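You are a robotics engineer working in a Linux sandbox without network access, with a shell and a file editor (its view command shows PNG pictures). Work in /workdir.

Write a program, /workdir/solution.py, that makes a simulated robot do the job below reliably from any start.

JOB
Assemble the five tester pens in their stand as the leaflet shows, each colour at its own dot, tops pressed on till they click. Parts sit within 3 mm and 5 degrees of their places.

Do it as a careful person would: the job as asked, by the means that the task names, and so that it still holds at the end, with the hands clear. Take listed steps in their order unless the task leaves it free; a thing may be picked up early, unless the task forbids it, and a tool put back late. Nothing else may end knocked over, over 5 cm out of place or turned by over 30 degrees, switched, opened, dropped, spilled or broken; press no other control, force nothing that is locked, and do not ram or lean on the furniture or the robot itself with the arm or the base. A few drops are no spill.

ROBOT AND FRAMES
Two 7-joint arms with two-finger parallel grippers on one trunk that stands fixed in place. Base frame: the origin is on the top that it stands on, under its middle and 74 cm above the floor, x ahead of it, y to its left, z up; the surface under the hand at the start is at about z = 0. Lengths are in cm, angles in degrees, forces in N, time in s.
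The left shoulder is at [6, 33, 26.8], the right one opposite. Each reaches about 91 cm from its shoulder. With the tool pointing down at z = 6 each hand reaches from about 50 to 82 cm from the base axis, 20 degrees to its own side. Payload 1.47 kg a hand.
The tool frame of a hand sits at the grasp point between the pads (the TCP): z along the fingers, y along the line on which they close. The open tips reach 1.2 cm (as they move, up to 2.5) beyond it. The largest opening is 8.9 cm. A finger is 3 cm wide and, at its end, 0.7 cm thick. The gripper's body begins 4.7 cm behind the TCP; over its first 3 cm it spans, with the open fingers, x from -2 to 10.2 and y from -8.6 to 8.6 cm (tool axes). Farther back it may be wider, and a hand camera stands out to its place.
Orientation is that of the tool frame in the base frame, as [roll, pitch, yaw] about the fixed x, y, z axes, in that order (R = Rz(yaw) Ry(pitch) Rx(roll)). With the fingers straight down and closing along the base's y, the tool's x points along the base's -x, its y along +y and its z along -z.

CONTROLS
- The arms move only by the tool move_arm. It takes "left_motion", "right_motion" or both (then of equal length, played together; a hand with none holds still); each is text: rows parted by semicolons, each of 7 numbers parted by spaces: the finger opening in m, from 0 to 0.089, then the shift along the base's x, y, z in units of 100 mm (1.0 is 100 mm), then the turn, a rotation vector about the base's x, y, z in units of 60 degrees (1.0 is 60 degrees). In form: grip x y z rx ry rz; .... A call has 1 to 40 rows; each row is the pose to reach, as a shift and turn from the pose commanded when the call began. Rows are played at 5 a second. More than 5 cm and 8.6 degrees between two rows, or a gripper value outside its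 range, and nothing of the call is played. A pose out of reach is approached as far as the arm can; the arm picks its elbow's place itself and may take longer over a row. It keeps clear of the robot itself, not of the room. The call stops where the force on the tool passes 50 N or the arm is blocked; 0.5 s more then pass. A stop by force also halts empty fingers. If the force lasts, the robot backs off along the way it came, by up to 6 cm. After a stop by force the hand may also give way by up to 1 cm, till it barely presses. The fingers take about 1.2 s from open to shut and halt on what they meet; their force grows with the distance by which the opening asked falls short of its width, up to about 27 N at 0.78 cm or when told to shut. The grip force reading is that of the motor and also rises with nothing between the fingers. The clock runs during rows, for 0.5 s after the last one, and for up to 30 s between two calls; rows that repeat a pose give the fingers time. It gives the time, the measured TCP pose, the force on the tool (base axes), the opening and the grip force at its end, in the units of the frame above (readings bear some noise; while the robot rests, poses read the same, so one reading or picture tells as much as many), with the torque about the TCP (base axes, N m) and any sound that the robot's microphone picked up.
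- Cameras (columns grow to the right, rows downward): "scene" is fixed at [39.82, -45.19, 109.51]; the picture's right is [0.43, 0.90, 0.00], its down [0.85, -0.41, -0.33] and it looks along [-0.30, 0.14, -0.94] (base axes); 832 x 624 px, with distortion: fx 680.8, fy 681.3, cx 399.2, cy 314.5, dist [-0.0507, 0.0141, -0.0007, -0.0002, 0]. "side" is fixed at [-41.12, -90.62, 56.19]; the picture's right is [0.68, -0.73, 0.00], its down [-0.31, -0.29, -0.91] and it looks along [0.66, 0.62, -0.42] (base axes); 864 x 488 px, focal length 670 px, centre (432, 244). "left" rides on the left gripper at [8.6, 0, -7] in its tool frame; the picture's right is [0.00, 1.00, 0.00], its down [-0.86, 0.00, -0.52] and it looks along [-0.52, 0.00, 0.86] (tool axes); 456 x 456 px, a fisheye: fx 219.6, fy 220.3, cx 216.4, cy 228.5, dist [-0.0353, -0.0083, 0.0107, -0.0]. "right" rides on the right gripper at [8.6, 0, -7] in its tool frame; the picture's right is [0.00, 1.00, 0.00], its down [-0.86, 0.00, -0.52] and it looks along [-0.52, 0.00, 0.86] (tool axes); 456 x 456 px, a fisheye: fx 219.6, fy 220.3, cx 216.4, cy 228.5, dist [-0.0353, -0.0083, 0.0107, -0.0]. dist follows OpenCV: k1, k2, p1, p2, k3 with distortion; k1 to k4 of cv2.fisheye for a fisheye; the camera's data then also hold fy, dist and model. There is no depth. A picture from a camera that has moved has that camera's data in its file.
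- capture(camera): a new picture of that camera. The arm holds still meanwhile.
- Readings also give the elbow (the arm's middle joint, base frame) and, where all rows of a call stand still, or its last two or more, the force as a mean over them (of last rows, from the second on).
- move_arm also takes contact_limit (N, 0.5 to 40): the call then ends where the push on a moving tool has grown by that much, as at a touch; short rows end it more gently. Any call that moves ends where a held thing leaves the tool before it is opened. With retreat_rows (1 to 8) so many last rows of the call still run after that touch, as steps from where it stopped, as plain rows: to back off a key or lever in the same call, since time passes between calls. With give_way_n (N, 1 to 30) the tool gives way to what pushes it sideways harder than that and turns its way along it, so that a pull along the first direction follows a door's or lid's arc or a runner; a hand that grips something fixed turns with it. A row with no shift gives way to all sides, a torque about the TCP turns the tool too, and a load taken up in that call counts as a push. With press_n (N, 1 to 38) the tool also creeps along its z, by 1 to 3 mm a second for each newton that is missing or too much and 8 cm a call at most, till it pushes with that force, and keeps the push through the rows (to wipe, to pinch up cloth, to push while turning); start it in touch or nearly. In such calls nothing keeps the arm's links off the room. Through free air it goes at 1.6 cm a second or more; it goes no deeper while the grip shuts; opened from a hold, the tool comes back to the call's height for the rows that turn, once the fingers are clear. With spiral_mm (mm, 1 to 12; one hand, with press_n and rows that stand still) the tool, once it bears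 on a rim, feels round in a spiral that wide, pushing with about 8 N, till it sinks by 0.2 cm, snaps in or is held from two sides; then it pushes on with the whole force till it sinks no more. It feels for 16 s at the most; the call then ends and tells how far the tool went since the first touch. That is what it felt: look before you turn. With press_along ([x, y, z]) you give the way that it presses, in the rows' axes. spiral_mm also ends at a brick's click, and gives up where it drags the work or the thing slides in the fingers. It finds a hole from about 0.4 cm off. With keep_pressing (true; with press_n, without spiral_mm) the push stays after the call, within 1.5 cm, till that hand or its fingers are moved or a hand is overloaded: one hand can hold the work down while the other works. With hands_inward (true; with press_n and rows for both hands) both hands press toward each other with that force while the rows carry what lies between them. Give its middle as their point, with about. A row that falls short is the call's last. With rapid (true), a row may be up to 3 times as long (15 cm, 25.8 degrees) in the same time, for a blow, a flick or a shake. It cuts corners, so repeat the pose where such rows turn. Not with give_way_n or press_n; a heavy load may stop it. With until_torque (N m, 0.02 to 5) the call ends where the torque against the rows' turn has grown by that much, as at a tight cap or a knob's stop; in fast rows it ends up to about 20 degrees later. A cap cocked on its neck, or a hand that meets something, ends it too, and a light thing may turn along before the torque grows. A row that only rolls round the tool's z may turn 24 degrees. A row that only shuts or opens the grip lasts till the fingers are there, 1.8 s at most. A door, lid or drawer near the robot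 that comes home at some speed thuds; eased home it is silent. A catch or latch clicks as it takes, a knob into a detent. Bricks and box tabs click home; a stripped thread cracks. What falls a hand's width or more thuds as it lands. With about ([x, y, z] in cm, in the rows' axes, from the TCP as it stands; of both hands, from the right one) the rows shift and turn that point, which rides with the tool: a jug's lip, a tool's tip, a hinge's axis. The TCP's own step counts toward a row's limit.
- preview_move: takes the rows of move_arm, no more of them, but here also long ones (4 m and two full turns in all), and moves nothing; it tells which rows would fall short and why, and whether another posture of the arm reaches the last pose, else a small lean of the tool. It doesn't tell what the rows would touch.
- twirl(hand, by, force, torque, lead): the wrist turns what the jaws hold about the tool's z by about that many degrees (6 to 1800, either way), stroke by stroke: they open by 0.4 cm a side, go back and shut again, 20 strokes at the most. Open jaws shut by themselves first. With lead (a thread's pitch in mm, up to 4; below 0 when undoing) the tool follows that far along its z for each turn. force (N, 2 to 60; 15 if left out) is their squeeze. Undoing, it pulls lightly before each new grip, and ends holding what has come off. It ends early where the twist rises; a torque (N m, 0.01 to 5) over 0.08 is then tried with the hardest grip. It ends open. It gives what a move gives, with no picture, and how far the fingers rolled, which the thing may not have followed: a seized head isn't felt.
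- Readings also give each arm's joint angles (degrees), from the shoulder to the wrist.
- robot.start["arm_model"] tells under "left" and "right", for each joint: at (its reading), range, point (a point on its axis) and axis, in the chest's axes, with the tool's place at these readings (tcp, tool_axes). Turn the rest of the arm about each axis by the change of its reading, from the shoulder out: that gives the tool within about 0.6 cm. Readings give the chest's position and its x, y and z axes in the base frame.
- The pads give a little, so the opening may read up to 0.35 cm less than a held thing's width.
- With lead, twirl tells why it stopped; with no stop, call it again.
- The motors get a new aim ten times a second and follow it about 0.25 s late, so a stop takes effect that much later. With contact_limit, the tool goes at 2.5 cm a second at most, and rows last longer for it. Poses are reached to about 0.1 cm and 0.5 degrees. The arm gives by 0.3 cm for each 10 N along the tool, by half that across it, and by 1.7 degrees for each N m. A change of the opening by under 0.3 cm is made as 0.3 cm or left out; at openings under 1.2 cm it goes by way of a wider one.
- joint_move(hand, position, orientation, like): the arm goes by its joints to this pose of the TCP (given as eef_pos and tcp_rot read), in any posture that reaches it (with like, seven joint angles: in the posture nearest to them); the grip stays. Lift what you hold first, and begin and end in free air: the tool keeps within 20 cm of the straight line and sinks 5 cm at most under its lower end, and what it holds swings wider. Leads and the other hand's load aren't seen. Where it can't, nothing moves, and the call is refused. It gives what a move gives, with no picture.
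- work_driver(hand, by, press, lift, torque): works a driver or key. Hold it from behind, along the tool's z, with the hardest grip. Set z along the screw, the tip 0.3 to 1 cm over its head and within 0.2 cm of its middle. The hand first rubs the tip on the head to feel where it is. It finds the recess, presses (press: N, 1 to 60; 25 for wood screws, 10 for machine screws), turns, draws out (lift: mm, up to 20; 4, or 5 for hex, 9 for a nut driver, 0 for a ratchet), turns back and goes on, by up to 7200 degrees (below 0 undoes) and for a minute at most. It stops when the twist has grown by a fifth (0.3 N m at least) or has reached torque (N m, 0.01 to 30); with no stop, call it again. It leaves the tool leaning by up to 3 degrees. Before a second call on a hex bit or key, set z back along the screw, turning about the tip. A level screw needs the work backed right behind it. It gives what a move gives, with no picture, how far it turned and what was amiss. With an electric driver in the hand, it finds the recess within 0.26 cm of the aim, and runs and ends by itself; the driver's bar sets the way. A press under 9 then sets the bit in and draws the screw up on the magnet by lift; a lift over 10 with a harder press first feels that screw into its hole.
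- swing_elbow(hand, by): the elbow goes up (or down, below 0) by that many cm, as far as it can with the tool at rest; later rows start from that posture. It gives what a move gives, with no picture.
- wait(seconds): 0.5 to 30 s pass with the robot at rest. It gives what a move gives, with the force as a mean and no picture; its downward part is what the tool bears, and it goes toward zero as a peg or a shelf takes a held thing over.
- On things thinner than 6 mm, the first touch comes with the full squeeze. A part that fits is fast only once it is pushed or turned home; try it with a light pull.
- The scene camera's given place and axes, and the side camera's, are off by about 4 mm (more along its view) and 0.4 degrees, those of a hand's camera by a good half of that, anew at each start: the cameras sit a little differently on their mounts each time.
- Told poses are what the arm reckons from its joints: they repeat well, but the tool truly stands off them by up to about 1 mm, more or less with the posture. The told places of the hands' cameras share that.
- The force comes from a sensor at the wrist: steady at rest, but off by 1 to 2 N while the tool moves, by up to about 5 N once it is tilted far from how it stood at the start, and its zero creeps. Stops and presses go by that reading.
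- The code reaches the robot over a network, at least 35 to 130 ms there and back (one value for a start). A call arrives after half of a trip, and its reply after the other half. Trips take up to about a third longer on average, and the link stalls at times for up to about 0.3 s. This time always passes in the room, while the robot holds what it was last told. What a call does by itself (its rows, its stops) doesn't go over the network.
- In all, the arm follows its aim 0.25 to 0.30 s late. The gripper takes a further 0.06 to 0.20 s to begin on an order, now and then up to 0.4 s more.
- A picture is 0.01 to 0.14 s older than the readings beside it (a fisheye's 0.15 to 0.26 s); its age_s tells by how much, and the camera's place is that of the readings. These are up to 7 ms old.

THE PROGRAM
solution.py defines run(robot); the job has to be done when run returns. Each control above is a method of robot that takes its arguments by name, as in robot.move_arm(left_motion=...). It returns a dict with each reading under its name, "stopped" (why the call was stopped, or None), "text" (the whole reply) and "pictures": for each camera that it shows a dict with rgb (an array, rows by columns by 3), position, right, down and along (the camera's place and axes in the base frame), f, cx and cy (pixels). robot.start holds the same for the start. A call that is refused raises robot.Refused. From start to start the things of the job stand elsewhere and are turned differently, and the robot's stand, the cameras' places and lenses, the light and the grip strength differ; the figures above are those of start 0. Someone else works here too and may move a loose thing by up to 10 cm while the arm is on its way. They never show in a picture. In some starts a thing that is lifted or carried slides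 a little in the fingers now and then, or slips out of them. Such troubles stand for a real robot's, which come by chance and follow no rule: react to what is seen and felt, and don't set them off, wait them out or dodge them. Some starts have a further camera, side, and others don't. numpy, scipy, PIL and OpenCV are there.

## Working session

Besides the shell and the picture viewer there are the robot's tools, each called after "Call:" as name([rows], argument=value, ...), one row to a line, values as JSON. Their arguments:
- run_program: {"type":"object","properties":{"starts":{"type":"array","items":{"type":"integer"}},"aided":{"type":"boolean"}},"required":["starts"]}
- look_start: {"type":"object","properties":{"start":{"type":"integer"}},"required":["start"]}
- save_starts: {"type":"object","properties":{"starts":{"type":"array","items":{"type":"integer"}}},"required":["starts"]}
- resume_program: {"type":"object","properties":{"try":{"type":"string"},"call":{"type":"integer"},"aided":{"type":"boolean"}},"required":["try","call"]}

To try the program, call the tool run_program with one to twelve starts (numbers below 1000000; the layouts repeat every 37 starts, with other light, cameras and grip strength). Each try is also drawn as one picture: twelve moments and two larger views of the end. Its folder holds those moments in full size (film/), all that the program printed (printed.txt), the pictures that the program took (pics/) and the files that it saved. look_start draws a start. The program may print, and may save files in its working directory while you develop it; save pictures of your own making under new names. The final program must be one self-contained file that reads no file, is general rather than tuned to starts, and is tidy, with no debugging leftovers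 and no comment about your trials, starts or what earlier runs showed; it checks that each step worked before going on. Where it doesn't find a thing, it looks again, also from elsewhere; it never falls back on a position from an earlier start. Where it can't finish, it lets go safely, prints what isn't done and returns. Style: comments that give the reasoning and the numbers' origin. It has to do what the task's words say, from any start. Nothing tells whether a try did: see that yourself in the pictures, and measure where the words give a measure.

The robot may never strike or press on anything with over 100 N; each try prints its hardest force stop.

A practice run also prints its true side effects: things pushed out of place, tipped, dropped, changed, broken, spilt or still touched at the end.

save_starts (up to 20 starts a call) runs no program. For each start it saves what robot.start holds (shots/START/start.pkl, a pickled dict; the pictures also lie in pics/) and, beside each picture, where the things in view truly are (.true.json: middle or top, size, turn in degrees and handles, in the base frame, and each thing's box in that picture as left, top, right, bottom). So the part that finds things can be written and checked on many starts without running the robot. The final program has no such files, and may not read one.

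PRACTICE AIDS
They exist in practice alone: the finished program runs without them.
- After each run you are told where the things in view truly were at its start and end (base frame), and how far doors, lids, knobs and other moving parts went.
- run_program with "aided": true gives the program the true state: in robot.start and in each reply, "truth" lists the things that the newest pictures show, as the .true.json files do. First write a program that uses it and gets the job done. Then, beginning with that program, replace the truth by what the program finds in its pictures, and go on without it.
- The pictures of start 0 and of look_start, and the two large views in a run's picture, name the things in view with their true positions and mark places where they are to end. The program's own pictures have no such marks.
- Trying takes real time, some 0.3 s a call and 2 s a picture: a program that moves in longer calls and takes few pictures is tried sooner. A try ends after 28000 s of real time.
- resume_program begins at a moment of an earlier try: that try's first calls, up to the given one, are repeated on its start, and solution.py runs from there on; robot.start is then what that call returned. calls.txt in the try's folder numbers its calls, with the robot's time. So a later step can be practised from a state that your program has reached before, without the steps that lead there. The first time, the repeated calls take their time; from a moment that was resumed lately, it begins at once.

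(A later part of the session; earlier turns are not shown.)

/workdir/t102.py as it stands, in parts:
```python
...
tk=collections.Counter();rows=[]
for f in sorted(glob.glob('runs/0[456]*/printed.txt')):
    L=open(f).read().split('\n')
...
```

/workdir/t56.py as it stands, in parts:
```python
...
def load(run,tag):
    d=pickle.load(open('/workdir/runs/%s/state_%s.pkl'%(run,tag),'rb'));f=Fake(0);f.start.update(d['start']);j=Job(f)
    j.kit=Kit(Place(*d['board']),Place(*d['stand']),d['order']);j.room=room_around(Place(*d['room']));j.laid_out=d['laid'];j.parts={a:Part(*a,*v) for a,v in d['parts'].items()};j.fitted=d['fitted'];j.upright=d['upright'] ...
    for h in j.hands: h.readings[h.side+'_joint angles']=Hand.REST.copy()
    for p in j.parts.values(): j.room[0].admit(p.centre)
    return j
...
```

Call:
run_program(starts=[613,616,618], aided=true)

```text
start 613: the program ran to its end; ended at 1050 s after 634 calls; force stops 0; side effects: none; picture: runs/078_start613/film.png
truly, at the start (base frame, cm): black pen barrel middle [21.9, 17.4, 2.7], turned -90.0 degrees; bare black refill middle [25.5, -26.4, 6.6], turned -90.0 degrees; blue pen barrel middle [21.9, 30.0, 2.7], turned -90.0 degrees; bare blue refill middle [25.5, -38.8, 6.6], turned -90.0 degrees; red pen barrel middle [21.9, 21.6, 2.7], turned -90.0 degrees; bare red refill middle [25.5, -30.4, 6.6], turned -90.0 degrees; green pen barrel middle [21.9, 13.2, 2.7], turned -90.0 degrees; bare green refill middle [25.5, -22.2, 6.6], turned -90.0 degrees; orange pen barrel middle [21.9, 25.8, 2.7], turned -90.0 degrees; bare orange refill middle [25.5, -34.7, 6.6], turned -90.0 degrees; black pen top middle [17.6, -30.5, 3.5], turned -90.0 degrees; blue pen top middle [22.2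, -36.0, 1.5], turned -41.0 degrees; red pen top middle [18.6, -50.0, 0.6], turned -83.0 degrees; green pen top middle [14.2, -19.4, 1.5], turned -158.0 degrees; orange pen top middle [17.6, -26.3, 3.5], turned -90.0 degrees; tester pen leaflet middle [46.9, -1.3, 13.3], turned -85.0 degrees
truly, at the end (base frame, cm): black pen barrel middle [21.5, 3.9, 7.4], turned 125.0 degrees; bare black refill middle [21.6, 3.9, 6.9], turned -87.0 degrees; blue pen barrel middle [21.6, -0.4, 7.4], turned 158.0 degrees; bare blue refill middle [21.6, -0.4, 6.9], turned -59.0 degrees; red pen barrel middle [21.7, -4.5, 7.4], turned 124.0 degrees; bare red refill middle [21.7, -4.5, 6.9], turned -32.0 degrees; green pen barrel middle [21.6, -8.7, 7.4], turned 113.0 degrees; bare green refill middle [21.6, -8.7, 6.9], turned -73.0 degrees; orange pen barrel middle [21.6, -12.9, 7.4], turned 119.0 degrees; bare orange refill middle [21.6, -12.9, 6.9], turned -59.0 degrees; black pen top middle [21.6, 3.9, 14.3], turned -139.0 degrees; blue pen top middle [21.6, -0.4, 14.3], turned 59.0 degrees; red pen top middle [21.7, -4.5, 14.3], turned 104.0 degrees; green pen top middle [21.6, -8.7, 14.3], turned 86.0 degrees; orange pen top middle [21.6, -12.9, 14.3], turned -73.0 degrees
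Setback: the fingers closed to 0.3 cm on the green top
  #490 move r [7.74, 11.93, 2.57] F [-0.1, -0.5, 0.1] w 2.33 []
#560 push l [  5.   24.  -90.   -0.1] [ 0.01 -6.4 ] f 4 c2.4 gone 6.4
END missing [] n 634 cpu 73

start 616: the program ran to its end; ended at 1061 s after 610 calls; force stops 0; side effects: none; picture: runs/078_start616/film.png
truly, at the start (base frame, cm): black pen barrel middle [21.9, 27.4, 2.7], turned -90.0 degrees; bare black refill middle [25.5, -16.3, 6.6], turned -90.0 degrees; blue pen barrel middle [21.9, 40.0, 2.7], turned -90.0 degrees; bare blue refill middle [25.5, -28.8, 6.6], turned -90.0 degrees; red pen barrel middle [21.9, 31.6, 2.7], turned -90.0 degrees; bare red refill middle [25.5, -20.4, 6.6], turned -90.0 degrees; green pen barrel middle [21.9, 23.2, 2.7], turned -90.0 degrees; bare green refill middle [25.5, -12.1, 6.6], turned -90.0 degrees; orange pen barrel middle [21.9, 35.8, 2.7], turned -90.0 degrees; bare orange refill middle [25.5, -24.6, 6.6], turned -90.0 degrees; black pen top middle [20.2, -20.6, 1.5], turned -22.0 degrees; blue pen top middle [22.8, -26.2, 1.5], turned -57.0 degrees; red pen top middle [21.7, -30.0, 1.5], turned 171.0 degrees; green pen top middle [17.6, -12.1, 3.5], turned -90.0 degrees; orange pen top middle [17.6, -16.3, 3.5], turned -90.0 degrees; tester pen leaflet middle [45.9, 6.4, 13.3], turned -84.0 degrees
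truly, at the end (base frame, cm): black pen barrel middle [21.6, 14.0, 7.4], turned 116.0 degrees; bare black refill middle [21.7, 14.0, 6.9], turned -95.0 degrees; blue pen barrel middle [21.6, 9.7, 7.4], turned 109.0 degrees; bare blue refill middle [21.6, 9.7, 6.9], turned -76.0 degrees; red pen barrel middle [21.6, 5.5, 7.4], turned 114.0 degrees; bare red refill middle [21.6, 5.5, 6.9], turned -77.0 degrees; green pen barrel middle [21.6, 1.3, 7.4], turned 157.0 degrees; bare green refill middle [21.6, 1.3, 6.9], turned -95.0 degrees; orange pen barrel middle [21.6, -2.8, 7.4], turned 162.0 degrees; bare orange refill middle [21.6, -2.8, 6.9], turned -97.0 degrees; black pen top middle [21.6, 14.0, 14.3], turned 5.0 degrees; blue pen top middle [21.6, 9.7, 14.3], turned -67.0 degrees; red pen top middle [21.6, 5.5, 14.3], turned -37.0 degrees; green pen top middle [21.6, 1.3, 14.3], turned -93.0 degrees; orange pen top middle [21.6, -2.8, 14.3], turned -150.0 degrees
  #156 REFUSED left 
#461 push l [  8.5  14.  -90.   -0.1] [ 0.01 -3.9 ] f 4 c3.1 gone 3.9
#476 push l [ 5.5  0.  90.   0.1] [ 0.  -2.9] f 4 c1.5 gone 2.8
END missing [] n 610 cpu 72

start 618: the program ran to its end; ended at 849 s after 516 calls; force stops 0; side effects: none; picture: runs/078_start618/film.png
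truly, at the start (base frame, cm): black pen barrel middle [26.9, 7.4, 2.7], turned -90.0 degrees; bare black refill middle [30.5, -36.4, 6.6], turned -90.0 degrees; blue pen barrel middle [26.9, 20.0, 2.7], turned -90.0 degrees; bare blue refill middle [30.5, -48.8, 6.6], turned -90.0 degrees; red pen barrel middle [26.9, 11.6, 2.7], turned -90.0 degrees; bare red refill middle [30.5, -40.4, 6.6], turned -90.0 degrees; green pen barrel middle [26.9, 3.2, 2.7], turned -90.0 degrees; bare green refill middle [30.5, -32.2, 6.6], turned -90.0 degrees; orange pen barrel middle [26.9, 15.8, 2.7], turned -90.0 degrees; bare orange refill middle [30.5, -44.7, 6.6], turned -90.0 degrees; black pen top middle [22.6, -40.5, 3.5], turned -90.0 degrees; blue pen top middle [22.6, -44.7, 3.5], turned -90.0 degrees; red pen top middle [32.0, -56.4, 0.6], turned 105.0 degrees; green pen top middle [22.6, -32.1, 3.5], turned -90.0 degrees; orange pen top middle [26.8, -37.6, 1.5], turned 153.0 degrees; tester pen leaflet middle [51.0, -4.8, 13.3], turned -95.0 degrees
truly, at the end (base frame, cm): black pen barrel middle [26.6, -6.0, 7.4], turned -157.0 degrees; bare black refill middle [26.6, -6.0, 6.9], turned -55.0 degrees; blue pen barrel middle [26.5, -10.3, 7.4], turned -159.0 degrees; bare blue refill middle [26.6, -10.3, 6.9], turned -35.0 degrees; red pen barrel middle [26.5, -14.5, 7.4], turned -156.0 degrees; bare red refill middle [26.5, -14.6, 6.9], turned -147.0 degrees; green pen barrel middle [26.6, -18.6, 7.4], turned -156.0 degrees; bare green refill middle [26.6, -18.6, 6.9], turned -79.0 degrees; orange pen barrel middle [26.5, -22.9, 7.4], turned -160.0 degrees; bare orange refill middle [26.5, -22.9, 6.9], turned -59.0 degrees; black pen top middle [26.6,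 -6.0, 14.3], turned -142.0 degrees; blue pen top middle [26.5, -10.3, 14.3], turned -157.0 degrees; red pen top middle [26.5, -14.5, 14.3], turned 77.0 degrees; green pen top middle [26.6, -18.6, 14.3], turned -74.0 degrees; orange pen top middle [26.5, -22.9, 14.3], turned -62.0 degrees
END missing [] n 516 cpu 50
```

```bash
cd /workdir && cat > probe.py <<'P'
import numpy as np
def run(robot):
    print('\n'.join(l[:200] for l in robot.start['text'].split('\n') if not l.startswith(('chest','left_elbow','right_elbow','left_moment','right_moment'))))
    seen={}
    for cam in ('left','right','scene'):
        for t in robot.capture(camera=cam).get('truth',[]): seen[t['name']]=t
    for n,t in seen.items():
        if any(w in n for w in WANT): print(n,t['centre'],'tilt',t.get('tilt'),'turn',t.get('turn'))
P
(echo "WANT=('red','blue pen barrel')"; cat probe.py) > solution.py; for r in 616 618; do echo; echo $r; awk '{printf "%s%s ", $1, substr($4,1,1)}' runs/077_start$r/calls.txt | tr ' ' '\n' | sed -n '390,640p' | sed 's/[0-9]*\([mjw]\)/\1/' | tr -d '\n' | sed 's/\([0-9]*c\)/ \1 /g'; done
```

```text
616
 390c mmmmmmmjjw 401c mmmmjjjmmmmmmjw 417c mjw 421c mmmmjjw 429c jjw 433c jjmmmmmmmmmjjjjmmmmmjjw 457c jw 460c mjjmmmmmmjjjw 474c jw 477c mjjjw 483c mmmmjjjjjjw 495c jjjw 500c jjmmmmmmjjjjw 514c mjjw 519c mmmmmmmjjjjjjjw 535c jjjjw 541c jw 544c jjw 548c jjw 552c jw 555c jjjw 560c jw 563c jjw 567c jjw 571c jw 574c jw 577c jw 580c jw 583c jjjjw 589c jjjjjw 596c jjw 600c jjw 604c jw 607c jw 610c jw 613c jw 616c jjw 620c jjjjw 626c jw 629c jw 632c jjw 636c jjw 640c 
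618
jw 392c jjmmmmmmmjjjjjw 408c mmmmjjjjjjw 420c jjw 424c jjjmmmmmmmmjjjjjw 442c mmmmjw 449c jjw 453c jmmmmmmmjjw 465c mmmmjjjw 474c jjw 478c jmmmmmmmmmmjjjjw 495c mmmmjjjjjjmjjw 510c jjw 514c jw 517c jw 520c jw 523c jw 526c jjw 530c jw 533c jjw 537c jjjjw 543c jjjw 548c jw 551c jw 554c jw 557c jw 560c jw 563c jjjjw 569c jw 572c jw 575c jw 578c jjjw 583c jjjjw 589c jw 592c jw 595c jjjjw 601c jw 604c jw 607c jw 610c jjjw 615c jw 618c jw 621c jw 624c mjjw 629c jjw 633c jw 636c jjw 640c 
```

Call:
resume_program(try="077_start613", call=304, aided=true)

```text
start 613: the program ran to its end; ended at 497 s after 3 calls; force stops 0; side effects: pen refill red is still touched; picture: runs/079_start613/film.png
truly, at the start (base frame, cm): black pen barrel middle [21.9, 17.4, 2.7], turned -90.0 degrees; bare black refill middle [25.5, -26.4, 6.6], turned -90.0 degrees; blue pen barrel middle [21.9, 30.0, 2.7], turned -90.0 degrees; bare blue refill middle [25.5, -38.8, 6.6], turned -90.0 degrees; red pen barrel middle [21.9, 21.6, 2.7], turned -90.0 degrees; bare red refill middle [25.5, -30.4, 6.6], turned -90.0 degrees; green pen barrel middle [21.9, 13.2, 2.7], turned -90.0 degrees; bare green refill middle [25.5, -22.2, 6.6], turned -90.0 degrees; orange pen barrel middle [21.9, 25.8, 2.7], turned -90.0 degrees; bare orange refill middle [25.5, -34.7, 6.6], turned -90.0 degrees; black pen top middle [17.6, -30.5, 3.5], turned -90.0 degrees; blue pen top middle [22.2, -36.0, 1.5], turned -41.0 degrees; red pen top middle [18.6, -50.0, 0.6], turned -83.0 degrees; green pen top middle [14.2, -19.4, 1.5], turned -158.0 degrees; orange pen top middle [17.6, -26.3, 3.5], turned -90.0 degrees; tester pen leaflet middle [46.9, -1.3, 13.3], turned -85.0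 degrees
truly, at the end (base frame, cm): black pen barrel middle [21.7, 4.0, 7.4], turned 158.0 degrees; bare black refill middle [25.5, -26.4, 6.6], turned -90.0 degrees; blue pen barrel middle [21.5, -0.4, 7.4], turned 113.0 degrees; bare blue refill middle [25.5, -38.8, 6.6], turned -90.0 degrees; red pen barrel middle [21.3, -4.5, 7.4], turned 112.0 degrees; bare red refill middle [21.9, -4.5, 11.1], turned -81.0 degrees; green pen barrel middle [21.6, -8.7, 7.4], turned 113.0 degrees; bare green refill middle [21.6, -8.7, 6.9], turned -91.0 degrees; orange pen barrel middle [21.6, -13.0, 7.4], turned 107.0 degrees; bare orange refill middle [21.6, -12.9, 6.9], turned -74.0 degrees; black pen top middle [17.5, -30.5, 3.5], turned -90.0 degrees; blue pen top middle [22.2, -36.0, 1.5], turned -41.0 degrees; red pen top middle [18.6, -50.0, 0.6], turned -83.0 degrees; green pen top middle [14.2, -19.4, 1.5], turned -158.0 degrees; orange pen top middle [17.5, -26.3, 3.5], turned -90.0 degrees; pen tester stand middle [20.8, -4.5, 3.4], turned -90.0 degrees
time_s: 497.0
left_eef_pos: [39.22, 24.15, 78.19]
left_tcp_rot: [-179.3, -80.1, -15.6]
left_force: [-1.8, 0.5, -0.3]
left_width: 8.87
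left_grasp_force: 0.1
left_joint angles: [14.7, -45.2, 0.1, 105.3, 0.4, 39.8, -0.4]
right_eef_pos: [22.91, -4.63, 17.22]
right_tcp_rot: [180.0, -20.3, 174.1]
right_force: [0.1, -0.1, 1.3]
right_width: 0.59
right_grasp_force: 21.6
right_joint angles: [65.0, -14.5, -15.6, 140.9, 14.2, 65.3, -131.1]
right joints allow a turn about the tool's z of: [310.0, -50.0]
head pan, tilt: [-9.8, 63.6]
stopped in row 22 (right hand): the force on the tool changed by as much as was asked; the commanded pose now lies on the row's line, as far along as the tool got
blue pen barrel [21.5, -0.4, 7.4] tilt 0 turn None
red pen barrel [21.3, -4.5, 7.4] tilt 5 turn None
bare red refill [21.9, -4.5, 11.1] tilt 4 turn None
red pen top [18.6, -50.0, 0.6] tilt 90 turn None
```

Call:
resume_program(try="077_start613", call=358, aided=true)

```text
start 613: the program ran to its end; ended at 625 s after 3 calls; force stops 0; side effects: pen refill red is still touched; picture: runs/080_start613/film.png
truly, at the start (base frame, cm): black pen barrel middle [21.9, 17.4, 2.7], turned -90.0 degrees; bare black refill middle [25.5, -26.4, 6.6], turned -90.0 degrees; blue pen barrel middle [21.9, 30.0, 2.7], turned -90.0 degrees; bare blue refill middle [25.5, -38.8, 6.6], turned -90.0 degrees; red pen barrel middle [21.9, 21.6, 2.7], turned -90.0 degrees; bare red refill middle [25.5, -30.4, 6.6], turned -90.0 degrees; green pen barrel middle [21.9, 13.2, 2.7], turned -90.0 degrees; bare green refill middle [25.5, -22.2, 6.6], turned -90.0 degrees; orange pen barrel middle [21.9, 25.8, 2.7], turned -90.0 degrees; bare orange refill middle [25.5, -34.7, 6.6], turned -90.0 degrees; black pen top middle [17.6, -30.5, 3.5], turned -90.0 degrees; blue pen top middle [22.2, -36.0, 1.5], turned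 -41.0 degrees; red pen top middle [18.6, -50.0, 0.6], turned -83.0 degrees; green pen top middle [14.2, -19.4, 1.5], turned -158.0 degrees; orange pen top middle [17.6, -26.3, 3.5], turned -90.0 degrees; tester pen leaflet middle [46.9, -1.3, 13.3], turned -85.0 degrees
truly, at the end (base frame, cm): black pen barrel middle [21.7, 4.0, 7.4], turned 158.0 degrees; bare black refill middle [25.5, -26.4, 6.6], turned -90.0 degrees; blue pen barrel middle [21.5, -0.4, 7.4], turned 113.0 degrees; bare blue refill middle [25.5, -38.8, 6.6], turned -90.0 degrees; red pen barrel middle [21.4, -4.6, 7.4], turned 112.0 degrees; bare red refill middle [23.6, -4.6, 10.1], turned -82.0 degrees; green pen barrel middle [21.6, -8.7, 7.4], turned 113.0 degrees; bare green refill middle [21.6, -8.7, 6.9], turned -91.0 degrees; orange pen barrel middle [21.6, -12.9, 7.4], turned 107.0 degrees; bare orange refill middle [21.6, -12.9, 6.9], turned -74.0 degrees; black pen top middle [17.5, -30.5, 3.5], turned -90.0 degrees; blue pen top middle [22.2, -36.0, 1.5], turned -41.0 degrees; red pen top middle [18.6, -50.0, 0.6], turned -83.0 degrees; green pen top middle [14.2, -19.4, 1.5], turned -158.0 degrees; orange pen top middle [17.5, -26.3, 3.5], turned -90.0 degrees; pen tester stand middle [20.8, -4.5, 3.4], turned -90.0 degrees
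time_s: 625.0
left_eef_pos: [39.23, 24.15, 78.19]
left_tcp_rot: [-179.3, -80.1, -15.6]
left_force: [-1.7, 0.4, -0.2]
left_width: 8.87
left_grasp_force: 0.1
left_joint angles: [14.7, -45.2, 0.1, 105.3, 0.4, 39.8, -0.4]
right_eef_pos: [24.05, -4.72, 16.08]
right_tcp_rot: [-179.9, -20.0, 174.0]
right_force: [-0.1, -0.4, 0.3]
right_width: 0.59
right_grasp_force: 21.7
right_joint angles: [51.6, -11.6, -3.9, 140.4, 16.9, 64.4, -135.3]
right joints allow a turn about the tool's z of: [310.0, -40.0]
head pan, tilt: [-9.8, 63.6]
blue pen barrel [21.5, -0.4, 7.4] tilt 0 turn None
red pen barrel [21.4, -4.6, 7.4] tilt 5 turn None
bare red refill [23.6, -4.6, 10.1] tilt 11 turn None
red pen top [18.6, -50.0, 0.6] tilt 90 turn None
```

Call:
resume_program(try="077_start613", call=301, aided=true)

```text
start 613: the program ran to its end; ended at 489 s after 3 calls; force stops 0; side effects: pen refill red is still touched; picture: runs/081_start613/film.png
truly, at the start (base frame, cm): black pen barrel middle [21.9, 17.4, 2.7], turned -90.0 degrees; bare black refill middle [25.5, -26.4, 6.6], turned -90.0 degrees; blue pen barrel middle [21.9, 30.0, 2.7], turned -90.0 degrees; bare blue refill middle [25.5, -38.8, 6.6], turned -90.0 degrees; red pen barrel middle [21.9, 21.6, 2.7], turned -90.0 degrees; bare red refill middle [25.5, -30.4, 6.6], turned -90.0 degrees; green pen barrel middle [21.9, 13.2, 2.7], turned -90.0 degrees; bare green refill middle [25.5, -22.2, 6.6], turned -90.0 degrees; orange pen barrel middle [21.9, 25.8, 2.7], turned -90.0 degrees; bare orange refill middle [25.5, -34.7, 6.6], turned -90.0 degrees; black pen top middle [17.6, -30.5, 3.5], turned -90.0 degrees; blue pen top middle [22.2, -36.0, 1.5], turned -41.0 degrees; red pen top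 middle [18.6, -50.0, 0.6], turned -83.0 degrees; green pen top middle [14.2, -19.4, 1.5], turned -158.0 degrees; orange pen top middle [17.6, -26.3, 3.5], turned -90.0 degrees; tester pen leaflet middle [46.9, -1.3, 13.3], turned -85.0 degrees
truly, at the end (base frame, cm): black pen barrel middle [21.7, 4.0, 7.4], turned 158.0 degrees; bare black refill middle [25.5, -26.4, 6.6], turned -90.0 degrees; blue pen barrel middle [21.5, -0.4, 7.4], turned 113.0 degrees; bare blue refill middle [25.5, -38.8, 6.6], turned -90.0 degrees; red pen barrel middle [21.4, -4.4, 7.4], turned 112.0 degrees; bare red refill middle [21.5, -4.6, 23.6], turned -81.0 degrees; green pen barrel middle [21.6, -8.7, 7.4], turned 113.0 degrees; bare green refill middle [21.6, -8.7, 6.9], turned -91.0 degrees; orange pen barrel middle [21.6, -13.0, 7.4], turned 107.0 degrees; bare orange refill middle [21.6, -12.9, 6.9], turned -74.0 degrees; black pen top middle [17.5, -30.5, 3.5], turned -90.0 degrees; blue pen top middle [22.2, -36.0, 1.5], turned -41.0 degrees; red pen top middle [18.6, -50.0, 0.6], turned -83.0 degrees; green pen top middle [14.2, -19.4, 1.5], turned -158.0 degrees; orange pen top middle [17.5, -26.3, 3.5], turned -90.0 degrees; pen tester stand middle [20.8, -4.5, 3.4], turned -90.0 degrees
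taken
blue pen barrel [21.5, -0.4, 7.4] tilt 0 turn None
red pen barrel [21.4, -4.4, 7.4] tilt 4 turn None
bare red refill [21.5, -4.6, 23.6] tilt 1 turn None
red pen top [18.6, -50.0, 0.6] tilt 90 turn None
```

```bash
cd /workdir && cat > t120.py <<'P'
import glob,pickle,collections,numpy as np,sys
C=collections.Counter();runs=0
for f in sorted(glob.glob('runs/0[5-7]*/log.pkl')):
    if int(f[5:8])<54: continue
    try: log=pickle.load(open(f,'rb'))
    except Exception: continue
    runs+=1;hist=collections.defaultdict(list)
    for e in log:
        for c in ('black','blue','red','green','orange'):
            t=e['truth'].get(c+' barrel')
            if t and t['tilt']<10: hist[c].append((e['n'],t['tilt']))
        if e['held'] and e['tag']=='fit' and e['held'][0][0]!='barrel':
            k,c=e['held'][0];t=e['truth'].get(c+' barrel')
            if t:
                C[k,t['tilt']]+=1
                if t['tilt']>=3:
                    h=hist[c];ch=[h[i] for i in range(len(h)) if i==0 or h[i][1]!=h[i-1][1]]
                    print(f[5:-8],e['n'],k,c,t['tilt'],ch[-4:])
print(runs,sorted(C.items()))
P
OMP_NUM_THREADS=1 python3 t120.py | tail -40; grep -H "feel ('refill'" runs/0[5-7]*/printed.txt | sed 's/runs\///; s/printed.txt//' | cut -c1-150 | tail -30
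```

```text
070_start584 1023 top blue 5 [(812, 3), (848, 2), (893, 1), (920, 5)]
070_start584 1097 top blue 5 [(812, 3), (848, 2), (893, 1), (920, 5)]
070_start584 1219 top blue 5 [(812, 3), (848, 2), (893, 1), (920, 5)]
72 [(('refill', 0), 261), (('refill', 1), 18), (('top', 0), 298), (('top', 5), 3)]
```

```bash
cd /workdir && sed -n 170,270p runs/077_start613/calls.txt | awk '{printf "%s:%s%s ", $1,$2,substr($4,1,1)}'; python3 - <<'P'
import glob,cv2,numpy as np
ims=[cv2.resize(cv2.imread(glob.glob('runs/077_start613/pics/%03d_*.png'%n)[0])[40:300,90:350],None,fx=2,fy=2,interpolation=cv2.INTER_CUBIC) for n in (203,206,209)]
ims2=[cv2.resize(cv2.imread(glob.glob('runs/077_start613/pics/%03d_*.png'%n)[0])[130:260,x:x+130],None,fx=4,fy=4,interpolation=cv2.INTER_CUBIC) for n,x in ((308,200),(325,180),(344,150))]
cv2.imwrite('v/a.png',np.vstack([np.hstack(ims),np.hstack(ims2)]))
P
```

```text
170:265.6w 171:265.6c 172:266.9j 173:267.9w 174:268.0c 175:270.1j 176:271.1w 177:271.2c 178:273.7m 179:275.5j 180:277.3j 181:279.2m 182:281.2m 183:283.6m 184:285.4m 185:286.5m 186:288.1m 187:290.5j 188:292.5m 189:294.2m 190:296.4m 191:298.2m 192:299.4m 193:301.2m 194:302.9j 195:304.6j 196:306.6m 197:308.3m 198:310.1m 199:311.9m 200:313.0m 201:314.8m 202:317.3j 203:319.2m 204:320.2m 205:321.4m 206:322.3m 207:324.3m 208:326.3m 209:328.0m 210:329.2m 211:331.0m 212:333.4j 213:335.3m 214:336.3m 215:338.3m 216:340.4m 217:342.0m 218:343.2m 219:344.8m 220:347.3j 221:349.3m 222:351.3m 223:353.6m 224:355.2m 225:356.4m 226:358.2m 227:360.7j 228:362.7m 229:364.4m 230:366.6m 231:368.4m 232:369.5m 233:371.4m 234:373.8j 235:375.8m 236:377.6m 237:379.7m 238:381.5m 239:382.7m 240:384.5m 241:386.9j 242:388.9m 243:390.6m 244:392.8m 245:394.6m 246:395.7m 247:397.5m 248:399.9j 249:401.9m 250:403.8m 251:406.4m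 252:408.0m 253:409.1m 254:411.4m 255:412.9j 256:414.0w 257:414.0c 258:417.3m 259:419.2m 260:421.0m 261:422.6m 262:423.9j 263:424.8j 264:426.6j 265:427.4j 266:428.5w 267:428.5c 268:431.9m 269:437.3m 270:439.1m 
```

View /workdir/v/a.png

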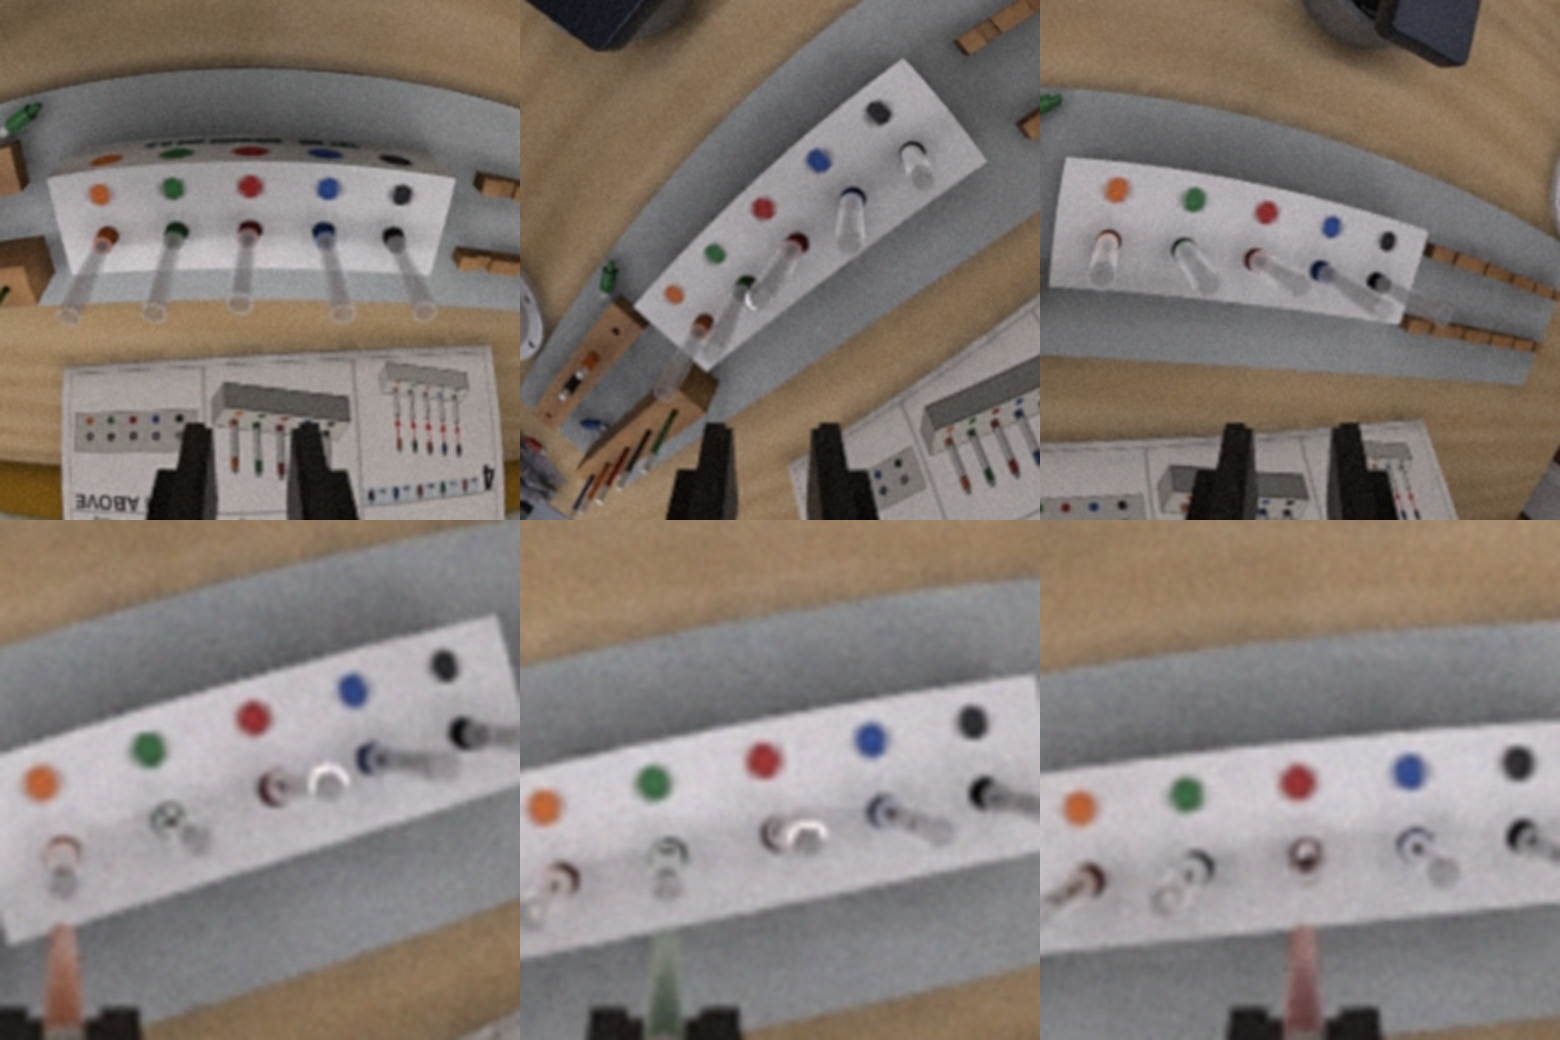

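```bash
cd /workdir && cat > solution.py <<'P'
import numpy as np
def show(robot,tag,r):
    seen={}
    for cam in ('right','scene'):
        for t in robot.capture(camera=cam).get('truth',[]): seen[t['name']]=t
    t=seen.get('red pen barrel')
    print(tag,r['right_eef_pos'],r['right_tcp_rot'],r['right_force'],r['right_width'],t and (t['centre'],t['tilt']))
def run(robot):
    show(robot,'start',robot.start)
    def mv(g,z=0,n=4):
        return robot.move_arm(right_motion='; '.join('%f 0 0 %f 0 0 0'%(g/100,z/10*min(1,(i+1)/2)) for i in range(n)))
    show(robot,'closed',mv(.76))
    show(robot,'open',mv(2.16))
    show(robot,'up',mv(2.16,5,3))
    show(robot,'wait',robot.wait(seconds=10))
P
```

```text
(no output)
```

Call:
resume_program(try="077_start613", call=222, aided=true)

```text
start 613: the program ran to its end; ended at 367 s after 14 calls; force stops 0; side effects: none; picture: runs/082_start613/film.png
truly, at the start (base frame, cm): black pen barrel middle [21.9, 17.4, 2.7], turned -90.0 degrees; bare black refill middle [25.5, -26.4, 6.6], turned -90.0 degrees; blue pen barrel middle [21.9, 30.0, 2.7], turned -90.0 degrees; bare blue refill middle [25.5, -38.8, 6.6], turned -90.0 degrees; red pen barrel middle [21.9, 21.6, 2.7], turned -90.0 degrees; bare red refill middle [25.5, -30.4, 6.6], turned -90.0 degrees; green pen barrel middle [21.9, 13.2, 2.7], turned -90.0 degrees; bare green refill middle [25.5, -22.2, 6.6], turned -90.0 degrees; orange pen barrel middle [21.9, 25.8, 2.7], turned -90.0 degrees; bare orange refill middle [25.5, -34.7, 6.6], turned -90.0 degrees; black pen top middle [17.6, -30.5, 3.5], turned -90.0 degrees; blue pen top middle [22.2, -36.0, 1.5], turned -41.0 degrees; red pen top middle [18.6, -50.0, 0.6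], turned -83.0 degrees; green pen top middle [14.2, -19.4, 1.5], turned -158.0 degrees; orange pen top middle [17.6, -26.3, 3.5], turned -90.0 degrees; tester pen leaflet middle [46.9, -1.3, 13.3], turned -85.0 degrees
truly, at the end (base frame, cm): black pen barrel middle [21.7, 4.0, 7.4], turned 158.0 degrees; bare black refill middle [25.5, -26.4, 6.6], turned -90.0 degrees; blue pen barrel middle [21.5, -0.4, 7.4], turned 112.0 degrees; bare blue refill middle [25.5, -38.8, 6.6], turned -90.0 degrees; red pen barrel middle [21.4, -4.7, 7.4], turned 112.0 degrees; bare red refill middle [25.5, -30.4, 6.6], turned -90.0 degrees; green pen barrel middle [21.5, -8.8, 7.4], turned 113.0 degrees; bare green refill middle [25.5, -22.2, 6.6], turned -90.0 degrees; orange pen barrel middle [21.6, -13.0, 7.4], turned 107.0 degrees; bare orange refill middle [25.5, -34.7, 6.6], turned -90.0 degrees; black pen top middle [17.6, -30.5, 3.5], turned -90.0 degrees; blue pen top middle [22.2, -36.0, 1.5], turned -41.0 degrees; red pen top middle [18.6, -50.0, 0.6], turned -83.0 degrees; green pen top middle [14.2, -19.4, 1.5], turned -158.0 degrees; orange pen top middle [17.6, -26.3, 3.5], turned -90.0 degrees; pen tester stand middle [20.8, -4.5, 3.4], turned -90.0 degrees
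start [21.59, 3.88, 14.91] [180.0, 0.0, 179.8] [-0.4, 0.0, 0.1] 3.25 ([21.4, -4.7, 7.4], 5)
closed [21.58, 3.89, 14.92] [180.0, -0.1, 179.8] [-0.4, -0.1, 0.2] 1.08 ([21.4, -4.7, 7.4], 5)
open [21.58, 3.89, 14.92] [180.0, 0.0, 179.8] [-0.3, 0.0, 0.1] 2.17 ([21.4, -4.7, 7.4], 5)
up [21.57, 3.91, 19.96] [180.0, 0.0, 179.8] [-0.3, -0.2, 0.0] 2.17 ([21.4, -4.7, 7.4], 5)
wait [21.58, 3.9, 19.94] [180.0, -0.1, 179.8] [-0.3, -0.3, 0.0] 2.17 ([21.4, -4.7, 7.4], 5)
```

Call:
resume_program(try="077_start613", call=250, aided=true)

```text
start 613: the program ran to its end; ended at 420 s after 14 calls; force stops 0; side effects: none; picture: runs/083_start613/film.png
truly, at the start (base frame, cm): black pen barrel middle [21.9, 17.4, 2.7], turned -90.0 degrees; bare black refill middle [25.5, -26.4, 6.6], turned -90.0 degrees; blue pen barrel middle [21.9, 30.0, 2.7], turned -90.0 degrees; bare blue refill middle [25.5, -38.8, 6.6], turned -90.0 degrees; red pen barrel middle [21.9, 21.6, 2.7], turned -90.0 degrees; bare red refill middle [25.5, -30.4, 6.6], turned -90.0 degrees; green pen barrel middle [21.9, 13.2, 2.7], turned -90.0 degrees; bare green refill middle [25.5, -22.2, 6.6], turned -90.0 degrees; orange pen barrel middle [21.9, 25.8, 2.7], turned -90.0 degrees; bare orange refill middle [25.5, -34.7, 6.6], turned -90.0 degrees; black pen top middle [17.6, -30.5, 3.5], turned -90.0 degrees; blue pen top middle [22.2, -36.0, 1.5], turned -41.0 degrees; red pen top middle [18.6, -50.0, 0.6], turned -83.0 degrees; green pen top middle [14.2, -19.4, 1.5], turned -158.0 degrees; orange pen top middle [17.6, -26.3, 3.5], turned -90.0 degrees; tester pen leaflet middle [46.9, -1.3, 13.3], turned -85.0 degrees
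truly, at the end (base frame, cm): black pen barrel middle [21.7, 4.0, 7.4], turned 158.0 degrees; bare black refill middle [25.5, -26.4, 6.6], turned -90.0 degrees; blue pen barrel middle [21.5, -0.4, 7.4], turned 113.0 degrees; bare blue refill middle [25.5, -38.8, 6.6], turned -90.0 degrees; red pen barrel middle [21.4, -4.4, 7.4], turned 112.0 degrees; bare red refill middle [25.5, -30.4, 6.6], turned -90.0 degrees; green pen barrel middle [21.5, -8.8, 7.4], turned 113.0 degrees; bare green refill middle [25.5, -22.2, 6.6], turned -90.0 degrees; orange pen barrel middle [21.6, -13.0, 7.4], turned 107.0 degrees; bare orange refill middle [25.5, -34.7, 6.6], turned -90.0 degrees; black pen top middle [17.6, -30.5, 3.5], turned -90.0 degrees; blue pen top middle [22.2, -36.0, 1.5], turned -41.0 degrees; red pen top middle [18.6, -50.0, 0.6], turned -83.0 degrees; green pen top middle [14.2, -19.4, 1.5], turned -158.0 degrees; orange pen top middle [17.6, -26.3, 3.5], turned -90.0 degrees; pen tester stand middle [20.8, -4.5, 3.4], turned -90.0 degrees
start [21.54, -4.48, 14.94] [-179.9, 0.0, 179.8] [-0.3, -0.1, 0.2] 3.25 ([21.4, -4.6, 7.4], 4)
closed [21.53, -4.48, 14.95] [180.0, 0.0, 179.8] [-0.3, -0.1, 0.4] 1.08 ([21.4, -4.4, 7.4], 3)
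open [21.53, -4.48, 14.95] [180.0, 0.0, 179.8] [-0.2, -0.1, 0.2] 2.17 ([21.4, -4.4, 7.4], 4)
up [21.49, -4.46, 20.0] [180.0, 0.0, 179.8] [-0.2, -0.1, 0.0] 2.17 ([21.4, -4.4, 7.4], 4)
wait [21.5, -4.46, 19.99] [180.0, 0.0, 179.8] [-0.1, 0.0, 0.0] 2.17 ([21.4, -4.4, 7.4], 4)
```

Call:
resume_program(try="077_start613", call=243, aided=true)

```text
start 613: the program ran to its end; ended at 407 s after 14 calls; force stops 0; side effects: none; picture: runs/084_start613/film.png
truly, at the start (base frame, cm): black pen barrel middle [21.9, 17.4, 2.7], turned -90.0 degrees; bare black refill middle [25.5, -26.4, 6.6], turned -90.0 degrees; blue pen barrel middle [21.9, 30.0, 2.7], turned -90.0 degrees; bare blue refill middle [25.5, -38.8, 6.6], turned -90.0 degrees; red pen barrel middle [21.9, 21.6, 2.7], turned -90.0 degrees; bare red refill middle [25.5, -30.4, 6.6], turned -90.0 degrees; green pen barrel middle [21.9, 13.2, 2.7], turned -90.0 degrees; bare green refill middle [25.5, -22.2, 6.6], turned -90.0 degrees; orange pen barrel middle [21.9, 25.8, 2.7], turned -90.0 degrees; bare orange refill middle [25.5, -34.7, 6.6], turned -90.0 degrees; black pen top middle [17.6, -30.5, 3.5], turned -90.0 degrees; blue pen top middle [22.2, -36.0, 1.5], turned -41.0 degrees; red pen top middle [18.6, -50.0, 0.6], turned -83.0 degrees; green pen top middle [14.2, -19.4, 1.5], turned -158.0 degrees; orange pen top middle [17.6, -26.3, 3.5], turned -90.0 degrees; tester pen leaflet middle [46.9, -1.3, 13.3], turned -85.0 degrees
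truly, at the end (base frame, cm): black pen barrel middle [21.7, 4.0, 7.4], turned 158.0 degrees; bare black refill middle [25.5, -26.4, 6.6], turned -90.0 degrees; blue pen barrel middle [21.5, -0.4, 7.4], turned 113.0 degrees; bare blue refill middle [25.5, -38.8, 6.6], turned -90.0 degrees; red pen barrel middle [21.4, -4.6, 7.4], turned 113.0 degrees; bare red refill middle [25.5, -30.4, 6.6], turned -90.0 degrees; green pen barrel middle [21.5, -8.8, 7.4], turned 113.0 degrees; bare green refill middle [25.5, -22.2, 6.6], turned -90.0 degrees; orange pen barrel middle [21.6, -13.0, 7.4], turned 107.0 degrees; bare orange refill middle [25.5, -34.7, 6.6], turned -90.0 degrees; black pen top middle [17.6, -30.5, 3.5], turned -90.0 degrees; blue pen top middle [22.2, -36.0, 1.5], turned -41.0 degrees; red pen top middle [18.6, -50.0, 0.6], turned -83.0 degrees; green pen top middle [14.2, -19.4, 1.5], turned -158.0 degrees; orange pen top middle [17.6, -26.3, 3.5], turned -90.0 degrees; pen tester stand middle [20.8, -4.5, 3.4], turned -90.0 degrees
start [21.52, -4.53, 14.92] [-179.7, 0.0, 90.3] [-0.3, -0.2, 0.0] 3.25 ([21.4, -4.7, 7.4], 5)
closed [21.52, -4.53, 14.92] [-179.7, -0.1, 90.3] [-0.4, -0.2, 0.2] 1.08 ([21.6, -4.7, 7.4], 3)
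open [21.52, -4.53, 14.92] [-179.7, -0.1, 90.3] [-0.3, -0.2, 0.1] 2.17 ([21.4, -4.6, 7.4], 4)
up [21.56, -4.57, 19.98] [-179.7, -0.1, 90.3] [-0.4, -0.3, -0.1] 2.17 ([21.4, -4.6, 7.4], 4)
wait [21.56, -4.56, 19.97] [-179.7, -0.1, 90.3] [-0.3, -0.2, 0.0] 2.17 ([21.4, -4.6, 7.4], 4)
```

```bash
cd /workdir && cat > probe2.py <<'P'
import numpy as np
from scipy.spatial.transform import Rotation
np.set_printoptions(precision=2,suppress=True)
def show(robot,tag,r):
    c=robot.capture(camera=SIDE);t={t['name']:t for t in c.get('truth',[])}.get(NAME)
    R=Rotation.from_euler('xyz',r[SIDE+'_tcp_rot'],True).as_matrix();p=np.array(r[SIDE+'_eef_pos'])
    print(tag,r['time_s'],p,r[SIDE+'_tcp_rot'],'w',r[SIDE+'_width'],'g',r[SIDE+'_grasp_force'],t and ((t['centre']-p)@R,t['tilt']),r['stopped'])
    return t
def run(robot):
    print(show(robot,'start',robot.start))
    for i in range(4): show(robot,'wait',robot.wait(seconds=5))
P
(echo "SIDE='right';NAME='orange pen top'"; cat probe2.py) > solution.py; sed -n 493,510p runs/077_start618/calls.txt | awk '{printf "%s:%s%s ", $1,$2,substr($4,1,1)}'; echo;  sed -n 517,535p runs/077_start616/calls.txt | awk '{printf "%s:%s%s ", $1,$2,substr($4,1,1)}'; grep -n "FINGER_POINTS\|def finger_reach" -A3 src/20_body.py | head -40
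```

```text
493:799.6j 494:800.6w 495:800.7c 496:804.1m 497:806.1m 498:808.1m 499:809.6m 500:816.5j 501:818.0j 502:820.1j 503:822.4j 504:824.0j 505:825.6j 506:827.7m 507:829.4j 508:831.0j 509:832.0w 510:832.1c 
517:888.9j 518:890.0w 519:890.1c 520:893.5m 521:894.5m 522:895.7m 523:896.7m 524:898.6m 525:900.4m 526:902.1m 527:906.1j 528:908.2j 529:909.6j 530:911.6j 531:913.8j 532:915.1j 533:916.5j 534:917.6w 535:917.7c 21:FINGER_POINTS = np.array(
22-    [(x, out, z, 0) for x in np.linspace(-1.5, 1.5, 7) for z, thick in ((0, 0.7), (-0.6, 0.85)) for out in (0, thick)]
23-    + [(x, out, z, 0) for x in np.linspace(-1.5, 1.5, 5) for out in (0, 1.35) for z in (-1.2, -2.1, -3.0, -3.9)])
24-KNUCKLE_BALLS = np.array([(0.5, 0.9, -5.0, 1.05), (-0.5, 0.9, -5.0, 1.05), (0, 2.6, -5.6, 1.2), (0, 3.9, -6.8, 1.4)])
--
35:def finger_reach(opening):
36-    """How far the tips stand beyond the TCP: they swing on 5.5 cm links, from 2.5 cm to 1.2 cm when open."""
37-    return np.sqrt(5.5 ** 2 - (opening / 2 - 0.9) ** 2) - 3.0
38-
```

Call:
resume_program(try="077_start618", call=499, aided=true)

```text
start 618: the program ran to its end; ended at 832 s after 9 calls; force stops 0; side effects: pen top orange is still touched; picture: runs/085_start618/film.png
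truly, at the start (base frame, cm): black pen barrel middle [26.9, 7.4, 2.7], turned -90.0 degrees; bare black refill middle [30.5, -36.4, 6.6], turned -90.0 degrees; blue pen barrel middle [26.9, 20.0, 2.7], turned -90.0 degrees; bare blue refill middle [30.5, -48.8, 6.6], turned -90.0 degrees; red pen barrel middle [26.9, 11.6, 2.7], turned -90.0 degrees; bare red refill middle [30.5, -40.4, 6.6], turned -90.0 degrees; green pen barrel middle [26.9, 3.2, 2.7], turned -90.0 degrees; bare green refill middle [30.5, -32.2, 6.6], turned -90.0 degrees; orange pen barrel middle [26.9, 15.8, 2.7], turned -90.0 degrees; bare orange refill middle [30.5, -44.7, 6.6], turned -90.0 degrees; black pen top middle [22.6, -40.5, 3.5], turned -90.0 degrees; blue pen top middle [22.6, -44.7, 3.5], turned -90.0 degrees; red pen top middle [32.0, -56.4, 0.6], turned 105.0 degrees; green pen top middle [22.6, -32.1, 3.5], turned -90.0 degrees; orange pen top middle [26.8, -37.6, 1.5], turned 153.0 degrees; tester pen leaflet middle [51.0, -4.8, 13.3], turned -95.0 degrees
truly, at the end (base frame, cm): black pen barrel middle [26.5, -6.1, 7.4], turned -158.0 degrees; bare black refill middle [26.6, -6.2, 6.9], turned 167.0 degrees; blue pen barrel middle [26.6, -10.3, 7.4], turned -154.0 degrees; bare blue refill middle [26.6, -10.4, 6.9], turned -32.0 degrees; red pen barrel middle [26.5, -14.5, 7.4], turned -110.0 degrees; bare red refill middle [26.5, -14.5, 6.9], turned -52.0 degrees; green pen barrel middle [26.6, -18.6, 7.4], turned -151.0 degrees; bare green refill middle [26.6, -18.6, 6.9], turned -50.0 degrees; orange pen barrel middle [26.5, -22.8, 7.4], turned -146.0 degrees; bare orange refill middle [26.5, -22.9, 6.9], turned -45.0 degrees; black pen top middle [26.5, -6.1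, 14.3], turned -156.0 degrees; blue pen top middle [26.6, -10.3, 14.3], turned 170.0 degrees; red pen top middle [26.5, -14.5, 14.3], turned 78.0 degrees; green pen top middle [26.6, -18.6, 14.3], turned -49.0 degrees; orange pen top middle [26.9, -37.4, 9.5], turned 146.0 degrees; pen parts board middle [26.8, -14.5, 2.6], turned -90.0 degrees
start 809.6 [ 26.8  -37.41  11.49] [179.9, -0.2, -5.6] w 3.48 g 27.4 (array([ 0.09, -0.02,  1.99]), 91) None
{'name': 'orange pen top', 'centre': [26.9, -37.4, 9.5], 'size': [1.3, 1.3, 3.6], 'yaw': 146.0, 'tilt': 91, 'foot_top_z': [8.7, 10.3]}
wait 815.3 [ 26.79 -37.41  11.48] [179.9, -0.2, -5.6] w 3.48 g 28.0 (array([ 0.1 , -0.02,  1.98]), 91) None
wait 820.9 [ 26.78 -37.41  11.48] [179.9, -0.2, -5.6] w 3.48 g 28.4 (array([ 0.11, -0.03,  1.98]), 91) None
wait 826.6 [ 26.79 -37.41  11.48] [179.9, -0.2, -5.6] w 3.48 g 27.5 (array([ 0.1 , -0.02,  1.98]), 91) None
wait 832.2 [ 26.79 -37.41  11.48] [179.9, -0.2, -5.6] w 3.48 g 27.7 (array([ 0.1 , -0.02,  1.98]), 91) None
```

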